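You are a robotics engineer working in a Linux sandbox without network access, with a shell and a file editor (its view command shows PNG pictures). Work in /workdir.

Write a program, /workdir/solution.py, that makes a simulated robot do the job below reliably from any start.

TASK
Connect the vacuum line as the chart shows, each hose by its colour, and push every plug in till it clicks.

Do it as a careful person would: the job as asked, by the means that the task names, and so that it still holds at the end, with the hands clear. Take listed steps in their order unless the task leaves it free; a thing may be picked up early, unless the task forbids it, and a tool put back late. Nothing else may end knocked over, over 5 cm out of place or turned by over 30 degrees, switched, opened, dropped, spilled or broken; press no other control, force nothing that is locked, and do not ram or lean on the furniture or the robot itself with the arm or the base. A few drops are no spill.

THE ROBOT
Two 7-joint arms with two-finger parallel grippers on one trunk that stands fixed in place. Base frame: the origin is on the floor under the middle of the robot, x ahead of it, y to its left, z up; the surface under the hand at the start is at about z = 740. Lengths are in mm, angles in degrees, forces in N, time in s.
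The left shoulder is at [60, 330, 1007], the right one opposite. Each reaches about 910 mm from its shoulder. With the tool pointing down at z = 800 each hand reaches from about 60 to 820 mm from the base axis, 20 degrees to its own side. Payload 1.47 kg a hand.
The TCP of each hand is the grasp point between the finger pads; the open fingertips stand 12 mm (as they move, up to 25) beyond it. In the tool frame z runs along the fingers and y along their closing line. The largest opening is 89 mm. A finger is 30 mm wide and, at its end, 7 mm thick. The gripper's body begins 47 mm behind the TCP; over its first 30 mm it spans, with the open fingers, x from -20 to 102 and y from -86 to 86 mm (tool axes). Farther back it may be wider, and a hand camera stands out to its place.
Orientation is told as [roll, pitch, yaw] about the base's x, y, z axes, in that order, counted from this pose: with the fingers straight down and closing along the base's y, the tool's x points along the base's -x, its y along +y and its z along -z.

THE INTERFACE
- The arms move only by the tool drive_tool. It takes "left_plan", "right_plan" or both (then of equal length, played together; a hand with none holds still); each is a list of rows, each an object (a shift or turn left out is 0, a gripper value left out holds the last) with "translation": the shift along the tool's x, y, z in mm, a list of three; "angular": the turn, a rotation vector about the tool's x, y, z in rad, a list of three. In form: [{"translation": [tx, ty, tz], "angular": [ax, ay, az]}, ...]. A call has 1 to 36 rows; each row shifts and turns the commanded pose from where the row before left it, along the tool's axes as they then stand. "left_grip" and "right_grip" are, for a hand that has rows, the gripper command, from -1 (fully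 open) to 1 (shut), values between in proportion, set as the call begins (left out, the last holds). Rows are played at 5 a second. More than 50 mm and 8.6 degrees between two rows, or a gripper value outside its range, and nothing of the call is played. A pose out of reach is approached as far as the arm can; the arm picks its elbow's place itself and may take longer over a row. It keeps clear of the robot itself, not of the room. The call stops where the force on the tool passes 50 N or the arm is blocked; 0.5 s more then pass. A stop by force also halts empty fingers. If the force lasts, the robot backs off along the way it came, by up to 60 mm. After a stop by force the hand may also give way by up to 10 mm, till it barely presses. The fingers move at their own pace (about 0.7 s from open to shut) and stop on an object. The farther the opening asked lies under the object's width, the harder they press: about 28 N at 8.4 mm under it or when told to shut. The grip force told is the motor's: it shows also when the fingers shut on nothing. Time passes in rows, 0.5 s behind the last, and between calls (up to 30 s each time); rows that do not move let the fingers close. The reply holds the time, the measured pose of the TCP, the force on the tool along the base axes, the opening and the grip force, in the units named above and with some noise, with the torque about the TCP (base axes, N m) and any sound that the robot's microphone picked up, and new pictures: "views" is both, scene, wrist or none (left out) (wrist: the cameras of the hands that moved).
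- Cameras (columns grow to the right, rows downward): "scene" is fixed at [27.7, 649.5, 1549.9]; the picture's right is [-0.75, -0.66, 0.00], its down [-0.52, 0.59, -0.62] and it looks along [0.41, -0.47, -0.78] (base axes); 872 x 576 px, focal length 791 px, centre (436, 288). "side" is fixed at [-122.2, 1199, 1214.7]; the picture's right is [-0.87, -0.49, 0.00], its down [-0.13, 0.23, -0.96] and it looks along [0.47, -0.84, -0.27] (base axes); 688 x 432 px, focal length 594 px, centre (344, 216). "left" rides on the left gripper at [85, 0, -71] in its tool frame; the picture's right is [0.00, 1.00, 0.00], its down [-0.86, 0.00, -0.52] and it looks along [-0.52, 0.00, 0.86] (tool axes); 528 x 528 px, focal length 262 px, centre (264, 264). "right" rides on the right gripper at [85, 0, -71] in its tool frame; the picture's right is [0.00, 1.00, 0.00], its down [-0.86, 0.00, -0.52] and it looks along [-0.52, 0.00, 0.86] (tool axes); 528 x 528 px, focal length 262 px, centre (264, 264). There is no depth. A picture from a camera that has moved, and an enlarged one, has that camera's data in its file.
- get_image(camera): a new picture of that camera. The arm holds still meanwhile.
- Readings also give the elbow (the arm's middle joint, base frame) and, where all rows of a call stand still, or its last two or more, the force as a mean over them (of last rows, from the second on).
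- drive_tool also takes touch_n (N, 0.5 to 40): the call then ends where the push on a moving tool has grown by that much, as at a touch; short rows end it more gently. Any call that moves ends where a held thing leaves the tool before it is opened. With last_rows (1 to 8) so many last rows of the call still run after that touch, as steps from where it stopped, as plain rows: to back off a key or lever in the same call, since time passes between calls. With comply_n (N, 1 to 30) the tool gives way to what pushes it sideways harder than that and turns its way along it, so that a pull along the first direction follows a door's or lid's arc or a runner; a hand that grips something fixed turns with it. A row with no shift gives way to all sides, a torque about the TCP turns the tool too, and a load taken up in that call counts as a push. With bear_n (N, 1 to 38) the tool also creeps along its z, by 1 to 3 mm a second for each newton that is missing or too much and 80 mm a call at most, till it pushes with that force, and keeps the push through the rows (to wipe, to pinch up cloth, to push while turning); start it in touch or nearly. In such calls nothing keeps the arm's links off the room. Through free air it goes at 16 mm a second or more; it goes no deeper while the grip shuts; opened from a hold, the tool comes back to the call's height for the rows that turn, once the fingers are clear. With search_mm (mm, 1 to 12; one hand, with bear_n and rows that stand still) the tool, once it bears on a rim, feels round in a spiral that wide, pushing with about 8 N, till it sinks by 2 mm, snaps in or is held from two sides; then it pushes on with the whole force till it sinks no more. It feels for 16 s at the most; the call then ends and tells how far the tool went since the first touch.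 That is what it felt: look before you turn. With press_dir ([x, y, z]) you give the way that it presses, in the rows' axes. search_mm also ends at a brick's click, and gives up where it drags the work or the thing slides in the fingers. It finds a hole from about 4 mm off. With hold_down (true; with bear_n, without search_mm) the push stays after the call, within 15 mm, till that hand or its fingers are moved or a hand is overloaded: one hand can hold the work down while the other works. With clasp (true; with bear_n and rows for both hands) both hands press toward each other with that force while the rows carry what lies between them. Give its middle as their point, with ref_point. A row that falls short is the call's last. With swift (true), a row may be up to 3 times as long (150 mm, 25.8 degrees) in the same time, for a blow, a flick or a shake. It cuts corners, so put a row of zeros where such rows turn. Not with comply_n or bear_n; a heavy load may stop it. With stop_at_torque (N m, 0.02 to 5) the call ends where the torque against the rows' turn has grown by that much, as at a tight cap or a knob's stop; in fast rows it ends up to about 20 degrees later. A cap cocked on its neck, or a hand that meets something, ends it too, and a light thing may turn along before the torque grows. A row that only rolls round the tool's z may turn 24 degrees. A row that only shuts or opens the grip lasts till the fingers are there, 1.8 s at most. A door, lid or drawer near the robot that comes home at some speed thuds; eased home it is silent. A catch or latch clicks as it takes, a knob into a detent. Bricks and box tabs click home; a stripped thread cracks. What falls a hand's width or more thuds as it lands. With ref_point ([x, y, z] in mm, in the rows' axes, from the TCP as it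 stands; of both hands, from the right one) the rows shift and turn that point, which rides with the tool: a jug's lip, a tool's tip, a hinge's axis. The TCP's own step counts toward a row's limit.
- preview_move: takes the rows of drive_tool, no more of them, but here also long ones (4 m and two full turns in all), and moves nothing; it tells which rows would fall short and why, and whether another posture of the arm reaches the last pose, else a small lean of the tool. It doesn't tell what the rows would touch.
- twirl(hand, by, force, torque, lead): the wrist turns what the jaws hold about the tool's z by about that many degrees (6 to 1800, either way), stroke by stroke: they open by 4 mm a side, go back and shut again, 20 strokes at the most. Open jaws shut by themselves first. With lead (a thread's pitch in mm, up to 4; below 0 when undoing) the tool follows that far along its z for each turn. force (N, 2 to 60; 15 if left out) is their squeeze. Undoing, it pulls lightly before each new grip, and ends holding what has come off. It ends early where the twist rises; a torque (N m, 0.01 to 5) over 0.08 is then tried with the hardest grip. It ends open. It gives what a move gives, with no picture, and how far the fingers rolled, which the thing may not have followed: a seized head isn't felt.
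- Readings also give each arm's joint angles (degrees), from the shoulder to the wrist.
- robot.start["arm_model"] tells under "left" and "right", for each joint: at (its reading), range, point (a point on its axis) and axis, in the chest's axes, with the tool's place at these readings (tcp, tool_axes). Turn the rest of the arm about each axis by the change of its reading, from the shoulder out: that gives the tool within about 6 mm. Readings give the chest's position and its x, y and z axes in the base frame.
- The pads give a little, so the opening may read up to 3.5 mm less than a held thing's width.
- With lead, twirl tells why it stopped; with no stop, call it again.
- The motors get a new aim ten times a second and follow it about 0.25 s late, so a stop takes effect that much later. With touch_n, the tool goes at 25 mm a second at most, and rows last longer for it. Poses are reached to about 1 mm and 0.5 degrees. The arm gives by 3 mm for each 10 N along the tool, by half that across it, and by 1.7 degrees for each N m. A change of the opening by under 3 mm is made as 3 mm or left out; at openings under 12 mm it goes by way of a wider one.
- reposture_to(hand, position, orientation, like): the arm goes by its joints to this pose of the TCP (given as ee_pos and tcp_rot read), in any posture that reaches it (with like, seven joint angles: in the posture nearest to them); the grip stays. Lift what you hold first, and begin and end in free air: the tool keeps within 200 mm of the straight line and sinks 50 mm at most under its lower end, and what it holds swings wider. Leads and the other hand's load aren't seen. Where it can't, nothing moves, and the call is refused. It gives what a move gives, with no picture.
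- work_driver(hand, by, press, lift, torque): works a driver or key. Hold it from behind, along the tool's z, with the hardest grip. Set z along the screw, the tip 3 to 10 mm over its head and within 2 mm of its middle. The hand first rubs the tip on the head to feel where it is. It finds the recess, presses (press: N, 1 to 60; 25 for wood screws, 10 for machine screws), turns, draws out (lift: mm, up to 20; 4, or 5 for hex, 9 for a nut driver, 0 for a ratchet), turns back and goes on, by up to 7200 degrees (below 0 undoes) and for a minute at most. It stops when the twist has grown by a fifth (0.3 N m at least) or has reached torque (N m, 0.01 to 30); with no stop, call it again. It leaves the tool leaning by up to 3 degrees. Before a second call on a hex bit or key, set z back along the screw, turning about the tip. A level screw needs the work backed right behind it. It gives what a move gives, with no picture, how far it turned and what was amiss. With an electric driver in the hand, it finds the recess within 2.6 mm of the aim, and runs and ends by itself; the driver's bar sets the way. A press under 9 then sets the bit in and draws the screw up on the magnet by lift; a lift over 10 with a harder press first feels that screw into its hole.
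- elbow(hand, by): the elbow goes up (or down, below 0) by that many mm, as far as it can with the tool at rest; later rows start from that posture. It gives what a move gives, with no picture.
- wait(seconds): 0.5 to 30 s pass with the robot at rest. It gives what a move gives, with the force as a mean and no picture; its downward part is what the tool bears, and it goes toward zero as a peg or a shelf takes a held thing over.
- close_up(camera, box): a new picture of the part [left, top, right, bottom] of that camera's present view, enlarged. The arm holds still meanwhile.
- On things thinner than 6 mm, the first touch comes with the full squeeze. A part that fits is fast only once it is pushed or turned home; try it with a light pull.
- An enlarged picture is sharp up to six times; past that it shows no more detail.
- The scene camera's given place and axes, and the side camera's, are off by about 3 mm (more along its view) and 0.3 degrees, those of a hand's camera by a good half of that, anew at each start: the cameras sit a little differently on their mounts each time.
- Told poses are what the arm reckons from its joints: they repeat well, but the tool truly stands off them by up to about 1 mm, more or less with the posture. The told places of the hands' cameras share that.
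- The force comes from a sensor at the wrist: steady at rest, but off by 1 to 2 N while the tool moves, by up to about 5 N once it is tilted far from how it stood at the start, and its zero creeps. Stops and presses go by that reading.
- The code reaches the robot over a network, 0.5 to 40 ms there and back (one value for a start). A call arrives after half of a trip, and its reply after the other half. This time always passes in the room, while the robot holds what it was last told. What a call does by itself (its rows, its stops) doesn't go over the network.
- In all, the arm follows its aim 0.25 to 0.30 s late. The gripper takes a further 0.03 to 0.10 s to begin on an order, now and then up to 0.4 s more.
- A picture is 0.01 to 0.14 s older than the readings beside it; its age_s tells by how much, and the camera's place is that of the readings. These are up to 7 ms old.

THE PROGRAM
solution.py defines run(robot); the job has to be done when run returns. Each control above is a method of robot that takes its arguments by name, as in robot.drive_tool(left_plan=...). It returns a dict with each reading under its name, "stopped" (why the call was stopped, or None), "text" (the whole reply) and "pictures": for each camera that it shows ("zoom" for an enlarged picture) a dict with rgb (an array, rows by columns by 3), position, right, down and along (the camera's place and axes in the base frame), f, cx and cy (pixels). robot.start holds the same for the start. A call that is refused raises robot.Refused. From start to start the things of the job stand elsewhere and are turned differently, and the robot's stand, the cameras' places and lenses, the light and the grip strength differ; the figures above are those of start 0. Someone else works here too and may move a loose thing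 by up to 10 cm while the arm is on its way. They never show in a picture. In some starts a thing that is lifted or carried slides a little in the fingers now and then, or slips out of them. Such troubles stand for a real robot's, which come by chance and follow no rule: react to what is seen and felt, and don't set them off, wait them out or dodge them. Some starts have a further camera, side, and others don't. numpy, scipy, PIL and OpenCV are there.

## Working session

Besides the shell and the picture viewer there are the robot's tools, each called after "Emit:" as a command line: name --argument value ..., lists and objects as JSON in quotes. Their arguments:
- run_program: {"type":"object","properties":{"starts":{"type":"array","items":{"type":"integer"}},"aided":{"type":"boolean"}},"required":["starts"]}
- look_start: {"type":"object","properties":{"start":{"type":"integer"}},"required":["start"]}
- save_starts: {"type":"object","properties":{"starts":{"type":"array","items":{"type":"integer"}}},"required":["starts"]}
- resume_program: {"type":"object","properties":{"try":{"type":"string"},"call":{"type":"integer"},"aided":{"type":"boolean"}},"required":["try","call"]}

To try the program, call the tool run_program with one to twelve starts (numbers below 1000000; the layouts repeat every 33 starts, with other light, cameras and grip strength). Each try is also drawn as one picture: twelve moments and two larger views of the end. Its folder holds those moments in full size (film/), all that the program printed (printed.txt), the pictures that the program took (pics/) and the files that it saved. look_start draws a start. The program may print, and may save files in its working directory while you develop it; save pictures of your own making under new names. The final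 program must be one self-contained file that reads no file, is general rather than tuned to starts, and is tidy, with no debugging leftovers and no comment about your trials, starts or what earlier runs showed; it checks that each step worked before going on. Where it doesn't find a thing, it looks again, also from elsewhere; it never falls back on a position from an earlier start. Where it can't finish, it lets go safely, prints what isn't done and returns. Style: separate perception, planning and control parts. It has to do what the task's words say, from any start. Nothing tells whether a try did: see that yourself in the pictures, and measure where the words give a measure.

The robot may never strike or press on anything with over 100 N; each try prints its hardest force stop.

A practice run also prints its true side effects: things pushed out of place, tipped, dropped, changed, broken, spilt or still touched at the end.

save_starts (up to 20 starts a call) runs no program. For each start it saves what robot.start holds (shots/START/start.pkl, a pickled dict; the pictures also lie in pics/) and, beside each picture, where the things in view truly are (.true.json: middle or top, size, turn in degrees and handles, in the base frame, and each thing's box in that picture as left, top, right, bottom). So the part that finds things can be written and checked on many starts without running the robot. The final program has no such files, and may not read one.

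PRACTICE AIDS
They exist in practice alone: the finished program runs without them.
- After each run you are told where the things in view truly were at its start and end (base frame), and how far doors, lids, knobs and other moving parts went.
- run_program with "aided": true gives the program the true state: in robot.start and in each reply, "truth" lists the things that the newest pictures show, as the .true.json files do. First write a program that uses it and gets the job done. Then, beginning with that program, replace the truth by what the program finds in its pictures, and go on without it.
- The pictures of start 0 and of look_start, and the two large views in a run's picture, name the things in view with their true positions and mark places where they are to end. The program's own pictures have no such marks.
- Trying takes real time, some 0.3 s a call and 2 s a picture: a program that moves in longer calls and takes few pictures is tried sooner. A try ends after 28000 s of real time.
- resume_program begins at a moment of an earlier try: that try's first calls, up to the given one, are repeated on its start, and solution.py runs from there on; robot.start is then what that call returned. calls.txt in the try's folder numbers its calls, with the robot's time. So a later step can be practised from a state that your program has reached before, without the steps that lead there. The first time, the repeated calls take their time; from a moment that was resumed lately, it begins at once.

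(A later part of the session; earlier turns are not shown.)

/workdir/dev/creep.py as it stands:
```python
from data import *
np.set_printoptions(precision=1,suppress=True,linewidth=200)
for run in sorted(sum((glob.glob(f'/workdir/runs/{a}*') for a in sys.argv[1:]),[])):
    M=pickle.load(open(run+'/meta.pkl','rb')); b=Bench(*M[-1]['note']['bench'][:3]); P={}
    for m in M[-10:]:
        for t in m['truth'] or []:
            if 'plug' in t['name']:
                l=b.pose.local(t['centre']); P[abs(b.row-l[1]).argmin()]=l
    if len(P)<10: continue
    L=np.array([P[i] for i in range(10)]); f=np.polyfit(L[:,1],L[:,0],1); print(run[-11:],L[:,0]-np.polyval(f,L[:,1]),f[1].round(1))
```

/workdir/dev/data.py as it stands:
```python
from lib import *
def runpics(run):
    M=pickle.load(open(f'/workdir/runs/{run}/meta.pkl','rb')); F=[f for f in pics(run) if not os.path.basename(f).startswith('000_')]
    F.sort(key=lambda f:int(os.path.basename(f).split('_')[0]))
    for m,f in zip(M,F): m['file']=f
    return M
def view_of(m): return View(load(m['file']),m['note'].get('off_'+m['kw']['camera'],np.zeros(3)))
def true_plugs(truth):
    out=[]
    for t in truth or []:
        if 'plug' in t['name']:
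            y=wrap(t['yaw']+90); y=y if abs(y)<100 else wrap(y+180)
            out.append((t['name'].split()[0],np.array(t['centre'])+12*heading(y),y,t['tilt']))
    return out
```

Emit:
run_program --starts '[121,125,115,158,154,149,129,99,106,110,113,120]' --aided true

```text
start 121: the program ran to its end; ended at 625 s after 404 calls; force stops 0; side effects: none; picture: runs/024_start121/film.png
truly, at the start (base frame, mm): black hose middle [248.0, 244.0, 753.0]; black hose plug middle [333.0, 340.0, 756.0], turned -69.0 degrees; black hose plug middle [383.0, 239.0, 756.0], turned -69.0 degrees; white hose middle [357.0, 213.0, 751.0]; white hose plug middle [479.0, 266.0, 756.0], turned -92.0 degrees; white hose plug middle [474.0, 150.0, 756.0], turned -92.0 degrees; red hose middle [379.0, -122.0, 752.0]; red hose plug middle [395.0, 1.0, 756.0], turned -37.0 degrees; red hose plug middle [491.0, -45.0, 756.0], turned -31.0 degrees; green hose middle [386.0, -129.0, 755.0]; green hose plug middle [517.0, -136.0, 756.0], turned -119.0 degrees; green hose plug middle [465.0, -238.0, 756.0], turned -120.0 degrees; blue hose middle [432.0, -235.0, 755.0]; blue hose plug middle [558.0, -192.0, 756.0], turned -97.0 degrees; blue hose plug middle [543.0, -306.0, 756.0], turned -96.0 degrees
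truly, at the end (base frame, mm): black hose middle [393.0, 296.0, 768.0]; black hose plug middle [503.0, 365.0, 787.0], turned -83.0 degrees; black hose plug middle [517.0, 254.0, 787.0], turned -83.0 degrees; white hose middle [427.0, 89.0, 771.0]; white hose plug middle [523.0, 208.0, 787.0], turned -82.0 degrees; white hose plug middle [550.0, -3.0, 787.0], turned -83.0 degrees; red hose middle [439.0, -8.0, 767.0]; red hose plug middle [536.0, 107.0, 787.0], turned -82.0 degrees; red hose plug middle [561.0, -94.0, 787.0], turned -83.0 degrees; green hose middle [458.0, -164.0, 769.0]; green hose plug middle [555.0, -49.0, 787.0], turned -82.0 degrees; green hose plug middle [581.0, -250.0, 787.0], turned -83.0 degrees; blue hose middle [477.0, -273.0, 773.0]; blue hose plug middle [567.0, -140.0, 787.0], turned -83.0 degrees; blue hose plug middle [598.0, -379.0, 787.0], turned -83.0 degrees

start 125: the program ran to its end; ended at 595 s after 363 calls; force stops 0; side effects: none; picture: runs/024_start125/film.png
truly, at the start (base frame, mm): black hose middle [224.0, 339.0, 747.0]; black hose plug middle [351.0, 379.0, 752.0], turned -99.0 degrees; black hose plug middle [333.0, 264.0, 752.0], turned -99.0 degrees; white hose middle [295.0, -24.0, 750.0]; white hose plug middle [340.0, 102.0, 752.0], turned -44.0 degrees; white hose plug middle [420.0, 17.0, 752.0], turned -47.0 degrees; red hose middle [409.0, 63.0, 752.0]; red hose plug middle [530.0, 120.0, 752.0], turned -93.0 degrees; red hose plug middle [523.0, 3.0, 752.0], turned -91.0 degrees; green hose middle [360.0, -115.0, 750.0]; green hose plug middle [481.0, -77.0, 753.0], turned -99.0 degrees; green hose plug middle [477.0, -181.0, 752.0], turned -97.0 degrees; blue hose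 middle [442.0, -265.0, 748.0]; blue hose plug middle [574.0, -246.0, 752.0], turned -108.0 degrees; blue hose plug middle [538.0, -356.0, 752.0], turned -108.0 degrees
truly, at the end (base frame, mm): black hose middle [399.0, 332.0, 765.0]; black hose plug middle [507.0, 404.0, 784.0], turned -82.0 degrees; black hose plug middle [523.0, 293.0, 784.0], turned -82.0 degrees; white hose middle [435.0, 127.0, 765.0]; white hose plug middle [529.0, 247.0, 784.0], turned -82.0 degrees; white hose plug middle [559.0, 37.0, 784.0], turned -82.0 degrees; red hose middle [448.0, 28.0, 773.0]; red hose plug middle [543.0, 146.0, 784.0], turned -82.0 degrees; red hose plug middle [572.0, -54.0, 784.0], turned -82.0 degrees; green hose middle [470.0, -125.0, 764.0]; green hose plug middle [565.0, -9.0, 784.0], turned -82.0 degrees; green hose plug middle [593.0, -210.0, 784.0], turned -82.0 degrees; blue hose middle [490.0, -235.0, 770.0]; blue hose plug middle [578.0, -100.0, 784.0], turned -81.0 degrees; blue hose plug middle [611.0, -339.0, 784.0], turned -83.0 degrees

start 115: the program ran to its end; ended at 853 s after 492 calls; force stops 0; side effects: none; picture: runs/024_start115/film.png
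truly, at the start (base frame, mm): black hose middle [281.0, 442.0, 737.0]; black hose plug middle [414.0, 443.0, 741.0], turned -116.0 degrees; black hose plug middle [363.0, 338.0, 741.0], turned -116.0 degrees; white hose middle [275.0, 165.0, 739.0]; white hose plug middle [397.0, 119.0, 741.0], turned -133.0 degrees; white hose plug middle [348.0, 76.0, 741.0], turned -111.0 degrees; red hose middle [330.0, 158.0, 737.0]; red hose plug middle [460.0, 175.0, 741.0], turned -112.0 degrees; red hose plug middle [424.0, 63.0, 741.0], turned -108.0 degrees; green hose middle [294.0, -135.0, 739.0]; green hose plug middle [385.0, -33.0, 741.0], turned -66.0 degrees; green hose plug middle [422.0, -145.0, 741.0], turned -67.0 degrees; blue hose middle [280.0, -244.0, 738.0]; blue hose plug middle [398.0, -207.0, 742.0], turned -102.0 degrees; blue hose plug middle [398.0, -310.0, 741.0], turned -95.0 degrees
truly, at the end (base frame, mm): black hose middle [369.0, 389.0, 753.0]; black hose plug middle [484.0, 449.0, 773.0], turned -88.0 degrees; black hose plug middle [488.0, 337.0, 772.0], turned -88.0 degrees; white hose middle [383.0, 181.0, 757.0]; white hose plug middle [489.0, 291.0, 773.0], turned -88.0 degrees; white hose plug middle [497.0, 78.0, 773.0], turned -88.0 degrees; red hose middle [386.0, 84.0, 753.0]; red hose plug middle [493.0, 189.0, 773.0], turned -88.0 degrees; red hose plug middle [500.0, -14.0, 773.0], turned -88.0 degrees; green hose middle [392.0, -68.0, 753.0]; green hose plug middle [498.0, 32.0, 773.0], turned -87.0 degrees; green hose plug middle [505.0, -171.0, 773.0], turned -88.0 degrees; blue hose middle [400.0, -183.0, 755.0]; blue hose plug middle [501.0, -60.0, 773.0], turned -88.0 degrees; blue hose plug middle [509.0, -300.0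, 773.0], turned -89.0 degrees

start 158: the program ran to its end; ended at 657 s after 397 calls; force stops 0; side effects: none; picture: runs/024_start158/film.png
truly, at the start (base frame, mm): black hose middle [284.0, 352.0, 738.0]; black hose plug middle [422.0, 374.0, 742.0], turned -104.0 degrees; black hose plug middle [373.0, 255.0, 742.0], turned -110.0 degrees; white hose middle [293.0, -23.0, 740.0]; white hose plug middle [341.0, 102.0, 742.0], turned -44.0 degrees; white hose plug middle [416.0, 19.0, 742.0], turned -46.0 degrees; red hose middle [409.0, 63.0, 742.0]; red hose plug middle [530.0, 120.0, 742.0], turned -93.0 degrees; red hose plug middle [522.0, 3.0, 742.0], turned -91.0 degrees; green hose middle [360.0, -116.0, 740.0]; green hose plug middle [480.0, -84.0, 743.0], turned -102.0 degrees; green hose plug middle [477.0, -181.0, 742.0], turned -96.0 degrees; blue hose middle [442.0, -265.0, 738.0]; blue hose plug middle [574.0, -246.0, 742.0], turned -108.0 degrees; blue hose plug middle [538.0, -356.0, 742.0], turned -108.0 degrees
truly, at the end (base frame, mm): black hose middle [399.0, 332.0, 755.0]; black hose plug middle [507.0, 404.0, 774.0], turned -82.0 degrees; black hose plug middle [523.0, 293.0, 774.0], turned -82.0 degrees; white hose middle [436.0, 127.0, 754.0]; white hose plug middle [529.0, 247.0, 774.0], turned -81.0 degrees; white hose plug middle [559.0, 37.0, 774.0], turned -82.0 degrees; red hose middle [448.0, 28.0, 760.0]; red hose plug middle [543.0, 146.0, 774.0], turned -81.0 degrees; red hose plug middle [571.0, -54.0, 774.0], turned -82.0 degrees; green hose middle [469.0, -125.0, 756.0]; green hose plug middle [565.0, -9.0, 774.0], turned -82.0 degrees; green hose plug middle [593.0, -210.0, 774.0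], turned -83.0 degrees; blue hose middle [491.0, -234.0, 756.0]; blue hose plug middle [578.0, -100.0, 774.0], turned -81.0 degrees; blue hose plug middle [611.0, -339.0, 774.0], turned -82.0 degrees

start 154: the program ran to its end; ended at 701 s after 436 calls; force stops 0; side effects: none; picture: runs/024_start154/film.png
truly, at the start (base frame, mm): black hose middle [248.0, 244.0, 740.0]; black hose plug middle [333.0, 340.0, 742.0], turned -69.0 degrees; black hose plug middle [383.0, 239.0, 743.0], turned -69.0 degrees; white hose middle [357.0, 213.0, 738.0]; white hose plug middle [479.0, 266.0, 742.0], turned -92.0 degrees; white hose plug middle [474.0, 150.0, 742.0], turned -92.0 degrees; red hose middle [379.0, -122.0, 739.0]; red hose plug middle [395.0, 1.0, 742.0], turned -37.0 degrees; red hose plug middle [491.0, -45.0, 743.0], turned -31.0 degrees; green hose middle [386.0, -129.0, 742.0]; green hose plug middle [517.0, -136.0, 742.0], turned -119.0 degrees; green hose plug middle [465.0, -238.0, 743.0], turned -120.0 degrees; blue hose middle [432.0, -235.0, 742.0]; blue hose plug middle [558.0, -192.0, 742.0], turned -97.0 degrees; blue hose plug middle [543.0, -306.0, 742.0], turned -96.0 degrees
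truly, at the end (base frame, mm): black hose middle [393.0, 295.0, 755.0]; black hose plug middle [503.0, 365.0, 774.0], turned -83.0 degrees; black hose plug middle [517.0, 254.0, 774.0], turned -83.0 degrees; white hose middle [427.0, 89.0, 758.0]; white hose plug middle [523.0, 208.0, 774.0], turned -82.0 degrees; white hose plug middle [550.0, -3.0, 774.0], turned -83.0 degrees; red hose middle [439.0, -8.0, 754.0]; red hose plug middle [536.0, 107.0, 774.0], turned -82.0 degrees; red hose plug middle [561.0, -94.0, 773.0], turned -83.0 degrees; green hose middle [458.0, -164.0, 756.0]; green hose plug middle [555.0, -49.0, 774.0], turned -83.0 degrees; green hose plug middle [581.0, -250.0, 774.0], turned -83.0 degrees; blue hose middle [477.0, -273.0, 760.0]; blue hose plug middle [567.0, -140.0, 774.0], turned -82.0 degrees; blue hose plug middle [598.0, -379.0, 774.0], turned -83.0 degrees

start 149: the program ran to its end; ended at 590 s after 363 calls; force stops 0; side effects: none; picture: runs/024_start149/film.png
truly, at the start (base frame, mm): black hose middle [325.0, 377.0, 749.0]; black hose plug middle [429.0, 459.0, 753.0], turned -78.0 degrees; black hose plug middle [454.0, 346.0, 753.0], turned -77.0 degrees; white hose middle [375.0, 252.0, 749.0]; white hose plug middle [504.0, 285.0, 753.0], turned -102.0 degrees; white hose plug middle [480.0, 171.0, 753.0], turned -102.0 degrees; red hose middle [365.0, 14.0, 752.0]; red hose plug middle [474.0, 99.0, 753.0], turned -76.0 degrees; red hose plug middle [487.0, -16.0, 753.0], turned -76.0 degrees; green hose middle [385.0, -104.0, 751.0]; green hose plug middle [501.0, -74.0, 754.0], turned -107.0 degrees; green hose plug middle [502.0, -181.0, 753.0], turned -102.0 degrees; blue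 hose middle [335.0, -150.0, 751.0]; blue hose plug middle [466.0, -147.0, 753.0], turned -114.0 degrees; blue hose plug middle [424.0, -244.0, 753.0], turned -111.0 degrees
truly, at the end (base frame, mm): black hose middle [450.0, 364.0, 766.0]; black hose plug middle [564.0, 427.0, 785.0], turned -86.0 degrees; black hose plug middle [571.0, 315.0, 785.0], turned -86.0 degrees; white hose middle [472.0, 156.0, 765.0]; white hose plug middle [574.0, 269.0, 785.0], turned -86.0 degrees; white hose plug middle [588.0, 57.0, 785.0], turned -87.0 degrees; red hose middle [477.0, 57.0, 769.0]; red hose plug middle [581.0, 168.0, 785.0], turned -86.0 degrees; red hose plug middle [594.0, -35.0, 784.0], turned -86.0 degrees; green hose middle [488.0, -97.0, 765.0]; green hose plug middle [591.0, 11.0, 785.0], turned -86.0 degrees; green hose plug middle [605.0, -191.0, 785.0], turned -87.0 degrees; blue hose middle [499.0, -208.0, 771.0]; blue hose plug middle [597.0, -81.0, 785.0], turned -86.0 degrees; blue hose plug middle [613.0, -321.0, 785.0], turned -87.0 degrees

start 129: the program ran to its end; ended at 641 s after 371 calls; force stops 0; side effects: none; picture: runs/024_start129/film.png
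truly, at the start (base frame, mm): black hose middle [489.0, 283.0, 741.0]; black hose plug middle [560.0, 399.0, 743.0], turned -56.0 degrees; black hose plug middle [617.0, 298.0, 744.0], turned -54.0 degrees; white hose middle [552.0, 188.0, 741.0]; white hose plug middle [674.0, 235.0, 743.0], turned -95.0 degrees; white hose plug middle [666.0, 121.0, 743.0], turned -94.0 degrees; red hose middle [568.0, 6.0, 739.0]; red hose plug middle [686.0, 64.0, 743.0], turned -89.0 degrees; red hose plug middle [687.0, -52.0, 743.0], turned -89.0 degrees; green hose middle [578.0, -141.0, 741.0]; green hose plug middle [622.0, -13.0, 744.0], turned -42.0 degrees; green hose plug middle [705.0, -102.0, 743.0], turned -48.0 degrees; blue hose middle [537.0, -239.0, 737.0]; blue hose plug middle [630.0, -141.0, 743.0], turned -69.0 degrees; blue hose plug middle [669.0, -255.0, 743.0], turned -71.0 degrees
truly, at the end (base frame, mm): black hose middle [615.0, 296.0, 757.0]; black hose plug middle [702.0, 405.0, 775.0], turned -76.0 degrees; black hose plug middle [727.0, 295.0, 775.0], turned -76.0 degrees; white hose middle [654.0, 141.0, 763.0]; white hose plug middle [737.0, 251.0, 775.0], turned -78.0 degrees; white hose plug middle [785.0, 43.0, 775.0], turned -77.0 degrees; red hose middle [675.0, 28.0, 756.0]; red hose plug middle [760.0, 151.0, 775.0], turned -77.0 degrees; red hose plug middle [806.0, -47.0, 775.0], turned -77.0 degrees; green hose middle [709.0, -124.0, 759.0]; green hose plug middle [795.0, -2.0, 775.0], turned -77.0 degrees; green hose plug middle [841.0, -199.0, 775.0], turned -78.0 degrees; blue hose middle [740.0, -232.0, 756.0]; blue hose plug middle [816.0, -92.0, 775.0], turned -76.0 degrees; blue hose plug middle [870.0, -326.0, 775.0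], turned -77.0 degrees

start 99: the program ran to its end; ended at 573 s after 356 calls; force stops 0; side effects: none; picture: runs/024_start99/film.png
truly, at the start (base frame, mm): black hose middle [317.0, 411.0, 752.0]; black hose plug middle [418.0, 497.0, 756.0], turned -76.0 degrees; black hose plug middle [447.0, 384.0, 756.0], turned -76.0 degrees; white hose middle [340.0, 257.0, 752.0]; white hose plug middle [458.0, 317.0, 756.0], turned -89.0 degrees; white hose plug middle [460.0, 201.0, 756.0], turned -89.0 degrees; red hose middle [347.0, -8.0, 754.0]; red hose plug middle [473.0, 27.0, 756.0], turned -99.0 degrees; red hose plug middle [456.0, -85.0, 756.0], turned -100.0 degrees; green hose middle [260.0, 23.0, 752.0]; green hose plug middle [373.0, 92.0, 756.0], turned -84.0 degrees; green hose plug middle [385.0, -23.0, 756.0], turned -85.0 degrees; blue hose middle [310.0, -282.0, 752.0]; blue hose plug middle [401.0, -186.0, 756.0], turned -70.0 degrees; blue hose plug middle [441.0, -295.0, 756.0], turned -70.0 degrees
truly, at the end (base frame, mm): black hose middle [382.0, 404.0, 769.0]; black hose plug middle [498.0, 464.0, 788.0], turned -88.0 degrees; black hose plug middle [501.0, 352.0, 788.0], turned -88.0 degrees; white hose middle [396.0, 196.0, 768.0]; white hose plug middle [502.0, 306.0, 788.0], turned -88.0 degrees; white hose plug middle [508.0, 93.0, 788.0], turned -89.0 degrees; red hose middle [396.0, 99.0, 772.0]; red hose plug middle [505.0, 204.0, 788.0], turned -88.0 degrees; red hose plug middle [511.0, 1.0, 788.0], turned -89.0 degrees; green hose middle [401.0, -57.0, 768.0]; green hose plug middle [509.0, 47.0, 788.0], turned -88.0 degrees; green hose plug middle [515.0, -156.0, 788.0], turned -88.0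 degrees; blue hose middle [411.0, -168.0, 768.0]; blue hose plug middle [512.0, -45.0, 788.0], turned -88.0 degrees; blue hose plug middle [519.0, -286.0, 788.0], turned -89.0 degrees

start 106: the program ran to its end; ended at 548 s after 342 calls; force stops 0; side effects: none; picture: runs/024_start106/film.png
truly, at the start (base frame, mm): black hose middle [245.0, 376.0, 746.0]; black hose plug middle [358.0, 445.0, 750.0], turned -84.0 degrees; black hose plug middle [370.0, 330.0, 750.0], turned -84.0 degrees; white hose middle [268.0, 194.0, 746.0]; white hose plug middle [374.0, 274.0, 750.0], turned -79.0 degrees; white hose plug middle [396.0, 160.0, 750.0], turned -79.0 degrees; red hose middle [346.0, 43.0, 746.0]; red hose plug middle [459.0, 113.0, 750.0], turned -84.0 degrees; red hose plug middle [471.0, -2.0, 750.0], turned -84.0 degrees; green hose middle [265.0, -65.0, 747.0]; green hose plug middle [327.0, 50.0, 751.0], turned -55.0 degrees; green hose plug middle [397.0, -43.0, 750.0], turned -56.0 degrees; blue hose middle [248.0, -129.0, 748.0]; blue hose plug middle [374.0, -124.0, 751.0], turned -117.0 degrees; blue hose plug middle [336.0, -237.0, 750.0], turned -118.0 degrees
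truly, at the end (base frame, mm): black hose middle [365.0, 380.0, 763.0]; black hose plug middle [478.0, 443.0, 782.0], turned -86.0 degrees; black hose plug middle [485.0, 332.0, 782.0], turned -86.0 degrees; white hose middle [385.0, 173.0, 766.0]; white hose plug middle [488.0, 285.0, 782.0], turned -86.0 degrees; white hose plug middle [501.0, 73.0, 782.0], turned -87.0 degrees; red hose middle [390.0, 75.0, 762.0]; red hose plug middle [494.0, 184.0, 782.0], turned -86.0 degrees; red hose plug middle [507.0, -19.0, 782.0], turned -87.0 degrees; green hose middle [399.0, -80.0, 766.0]; green hose plug middle [504.0, 27.0, 782.0], turned -86.0 degrees; green hose plug middle [517.0, -175.0, 782.0], turned -87.0 degrees; blue hose middle [412.0, -192.0, 765.0]; blue hose plug middle [510.0, -65.0, 782.0], turned -86.0 degrees; blue hose plug middle [525.0, -305.0, 782.0], turned -87.0 degrees

start 110: the program ran to its end; ended at 578 s after 357 calls; force stops 0; side effects: none; picture: runs/024_start110/film.png
truly, at the start (base frame, mm): black hose middle [452.0, 196.0, 748.0]; black hose plug middle [557.0, 282.0, 751.0], turned -74.0 degrees; black hose plug middle [578.0, 170.0, 751.0], turned -75.0 degrees; white hose middle [492.0, 219.0, 748.0]; white hose plug middle [624.0, 216.0, 751.0], turned -120.0 degrees; white hose plug middle [557.0, 91.0, 752.0], turned -131.0 degrees; red hose middle [506.0, -113.0, 747.0]; red hose plug middle [634.0, -81.0, 751.0], turned -102.0 degrees; red hose plug middle [610.0, -194.0, 751.0], turned -102.0 degrees; green hose middle [450.0, -94.0, 749.0]; green hose plug middle [550.0, -13.0, 751.0], turned -76.0 degrees; green hose plug middle [580.0, -114.0, 751.0], turned -75.0 degrees; blue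 hose middle [507.0, -357.0, 747.0]; blue hose plug middle [628.0, -302.0, 751.0], turned -91.0 degrees; blue hose plug middle [625.0, -418.0, 751.0], turned -91.0 degrees
truly, at the end (base frame, mm): black hose middle [633.0, 287.0, 765.0]; black hose plug middle [752.0, 354.0, 782.0], turned -96.0 degrees; black hose plug middle [740.0, 242.0, 783.0], turned -96.0 degrees; white hose middle [623.0, 124.0, 769.0]; white hose plug middle [735.0, 197.0, 782.0], turned -97.0 degrees; white hose plug middle [712.0, -15.0, 782.0], turned -98.0 degrees; red hose middle [603.0, 8.0, 767.0]; red hose plug middle [724.0, 95.0, 783.0], turned -96.0 degrees; red hose plug middle [702.0, -106.0, 783.0], turned -97.0 degrees; green hose middle [586.0, -150.0, 765.0]; green hose plug middle [707.0, -61.0, 783.0], turned -96.0 degrees; green hose plug middle [685.0, -263.0, 783.0], turned -96.0 degrees; blue hose middle [578.0, -260.0, 768.0]; blue hose plug middle [697.0, -152.0, 782.0], turned -96.0 degrees; blue hose plug middle [671.0, -392.0, 783.0], turned -97.0 degrees

start 113: the program ran to its end; ended at 590 s after 363 calls; force stops 0; side effects: none; picture: runs/024_start113/film.png
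truly, at the start (base frame, mm): black hose middle [549.0, 405.0, 741.0]; black hose plug middle [679.0, 434.0, 746.0], turned -103.0 degrees; black hose plug middle [653.0, 321.0, 746.0], turned -103.0 degrees; white hose middle [472.0, 200.0, 741.0]; white hose plug middle [599.0, 236.0, 746.0], turned -100.0 degrees; white hose plug middle [579.0, 122.0, 746.0], turned -100.0 degrees; red hose middle [536.0, 124.0, 743.0]; red hose plug middle [667.0, 134.0, 746.0], turned -112.0 degrees; red hose plug middle [626.0, 26.0, 746.0], turned -112.0 degrees; green hose middle [454.0, -107.0, 741.0]; green hose plug middle [586.0, -94.0, 746.0], turned -110.0 degrees; green hose plug middle [546.0, -203.0, 746.0], turned -110.0 degrees; blue hose middle [457.0, -261.0, 741.0]; blue hose plug middle [589.0, -280.0, 746.0], turned -124.0 degrees; blue hose plug middle [523.0, -376.0, 746.0], turned -124.0 degrees
truly, at the end (base frame, mm): black hose middle [606.0, 329.0, 758.0]; black hose plug middle [728.0, 374.0, 777.0], turned -95.0 degrees; black hose plug middle [718.0, 262.0, 777.0], turned -95.0 degrees; white hose middle [594.0, 121.0, 761.0]; white hose plug middle [714.0, 216.0, 777.0], turned -95.0 degrees; white hose plug middle [694.0, 4.0, 777.0], turned -95.0 degrees; red hose middle [584.0, 24.0, 759.0]; red hose plug middle [704.0, 115.0, 777.0], turned -95.0 degrees; red hose plug middle [686.0, -87.0, 777.0], turned -96.0 degrees; green hose middle [570.0, -133.0, 757.0]; green hose plug middle [690.0, -42.0, 777.0], turned -95.0 degrees; green hose plug middle [671.0, -244.0, 777.0], turned -95.0 degrees; blue hose middle [565.0, -243.0, 763.0]; blue hose plug middle [681.0, -133.0, 777.0], turned -95.0 degrees; blue hose plug middle [659.0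, -373.0, 777.0], turned -96.0 degrees

start 120: the program ran to its end; ended at 557 s after 367 calls; force stops 0; side effects: none; picture: runs/024_start120/film.png
truly, at the start (base frame, mm): black hose middle [488.0, 374.0, 740.0]; black hose plug middle [597.0, 450.0, 744.0], turned -81.0 degrees; black hose plug middle [615.0, 336.0, 744.0], turned -81.0 degrees; white hose middle [418.0, 175.0, 741.0]; white hose plug middle [516.0, 260.0, 744.0], turned -73.0 degrees; white hose plug middle [548.0, 158.0, 745.0], turned -73.0 degrees; red hose middle [511.0, 81.0, 741.0]; red hose plug middle [642.0, 92.0, 744.0], turned -109.0 degrees; red hose plug middle [605.0, -7.0, 744.0], turned -107.0 degrees; green hose middle [474.0, 13.0, 740.0]; green hose plug middle [602.0, 48.0, 744.0], turned -102.0 degrees; green hose plug middle [581.0, -66.0, 744.0], turned -101.0 degrees; blue hose middle [406.0, -297.0, 740.0]; blue hose plug middle [525.0, -239.0, 744.0], turned -90.0 degrees; blue hose plug middle [525.0, -355.0, 744.0], turned -90.0 degrees
truly, at the end (base frame, mm): black hose middle [600.0, 375.0, 757.0]; black hose plug middle [723.0, 416.0, 775.0], turned -97.0 degrees; black hose plug middle [709.0, 305.0, 775.0], turned -97.0 degrees; white hose middle [582.0, 167.0, 756.0]; white hose plug middle [704.0, 259.0, 775.0], turned -97.0 degrees; white hose plug middle [678.0, 48.0, 775.0], turned -97.0 degrees; red hose middle [569.0, 71.0, 759.0]; red hose plug middle [691.0, 158.0, 775.0], turned -97.0 degrees; red hose plug middle [667.0, -43.0, 775.0], turned -97.0 degrees; green hose middle [550.0, -85.0, 755.0]; green hose plug middle [672.0, 2.0, 775.0], turned -97.0 degrees; green hose plug middle [648.0, -199.0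, 775.0], turned -97.0 degrees; blue hose middle [541.0, -196.0, 761.0]; blue hose plug middle [661.0, -89.0, 775.0], turned -97.0 degrees; blue hose plug middle [632.0, -328.0, 775.0], turned -97.0 degrees
```

```bash
cd /workdir; python3 dev/brief.py 024; cd dev; python3 creep.py 024; cd ..; grep -l Traceback runs/024_*/log.txt runs/024_*/printed.txt; cat runs/024_*/printed.txt | head -40
```

```text
start106  #30:2+ #64:1@-16+ #92:0@8+ #120:9@-16+ #146:7+ #178:8+ #209:6+ #241:5+ #271:4+ #303:3+rrrrrrrrrr
start110  #29:9+ #58:4+ #91:2+ #125:0@16+ #154:1g+ #188:3+ #219:8g+ #259:6+ #287:7+ #317:5t+rrrrrrrrrr
start113  #29:0+ #57:1+ #85:5+ #114:6+ #144:8@-8+ #170:7+ #199:9@-16+ #227:3+ #257:2+ #288:4tX(the plug) #302:4p #320:4+rrrrrrrrrr
start115  #30:0@-8+ #57:1+ #86:2+ #116:3+ #146:9+ #173:6+ #203:5+ #234:4+ #267:7tX(the bench) #284:7p #301:7tX(the bench) #318:7p #335:7tX(the bench) #352:8t+ #398:7p #416:7tX(is barred) #429:7p #446:7tg+rrrrrrrrrr
start120  #29:8+ #57:6+ #86:5+ #118:1+ #146:0@16+ #176:7+ #210:9@-8+ #240:3+ #270:2@8+ #299:4tX(the fingers) #317:4g+rrrrrrrrrr
start121  #28:9@-8+ #58:3+ #88:4+ #120:0@8+ #149:2+ #179:1g+ #220:6+ #253:5p #276:8t@-16+ #306:5p #327:5g+ #363:7+rrrrrrrrrr
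start125  #29:9@-8+ #58:0@-16+ #87:1+ #117:7+ #147:6Ap #165:5+ #194:3+ #226:6+ #255:2+ #284:4g+ #323:8t@-16+rrrrrrrrrr
start129  #29:2+ #59:1+ #88:0@16+ #117:9+ #147:8+ #174:7@8+ #203:6+ #232:5p #251:5t@16+ #282:3+ #314:4p #335:4+rrrrrrrrrr
start149  #28:2+ #58:1+ #86:0@16+ #116:4+ #146:9@-16+ #173:8@-8+ #201:7+ #232:6Ap #250:5g+ #291:3+ #324:6+rrrrrrrrrr
start154  #28:9@-8+ #56:3+ #88:4+ #119:0@8+ #148:2+ #176:1gX(the plug) #221:1p #240:1+ #270:6+ #302:5pX(is barred) #318:8t@-16+ #348:5p #369:7+ #397:5+rrrrrrrrrr
start158  #28:9@-8+ #55:0@-16+ #82:1+ #110:3+ #140:2+ #172:7+ #201:8@-16+ #230:6p #251:6p #272:6t+ #306:5+ #336:4p #359:4+rrrrrrrrrr
start99  #30:2+ #60:1+ #91:0+ #117:4+ #149:3+ #180:9+ #208:6+ #240:7+ #271:5+ #303:8p #320:8+rrrrrrrrrr
24_start106 [ 0.1  0.1  0.1 -0.2 -0.2 -0.1 -0.   0.1  0.2 -0. ] -14.4
24_start110 [-0.1  0.1 -0.   0.1  0.   0.  -0.1 -0.1 -0.   0. ] -13.6
24_start113 [-0.3  0.1  0.3 -0.3 -0.   0.2  0.4 -0.3 -0.  -0.1] -10.5
24_start115 [-0.1  0.1 -0.4  0.2  0.4 -0.1  0.3 -0.2  0.1 -0.3] -13.0
24_start120 [ 0.2 -0.3  0.3 -0.3  0.1 -0.3  0.2 -0.2  0.2 -0. ] -12.2
24_start121 [ 0.1 -0.   0.1  0.3  0.3 -0.6 -0.3 -0.1 -0.1  0.5] -11.1
24_start125 [-0.2  0.2 -0.2 -0.4  0.4 -0.1  0.6  0.2 -0.2 -0.3] -11.6
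24_start129 [ 0.3 -0.  -0.1 -0.2 -0.  -0.4  0.2 -0.1  0.3  0. ] -10.3
24_start149 [ 0.3 -0.1 -0.1  0.2 -0.1 -0.2 -0.2 -0.2  0.5 -0. ] -10.8
24_start154 [ 0.1 -0.   0.1  0.3  0.3 -0.6 -0.3 -0.1 -0.1  0.5] -12.5
24_start158 [-0.2  0.3 -0.1 -0.3  0.5  0.  -0.3  0.3 -0.1 -0.1] -12.3
024_start99 [ 0.2  0.1 -0.2 -0.  -0.1 -0.4  0.3 -0.  -0.1  0.3] -11.6
```

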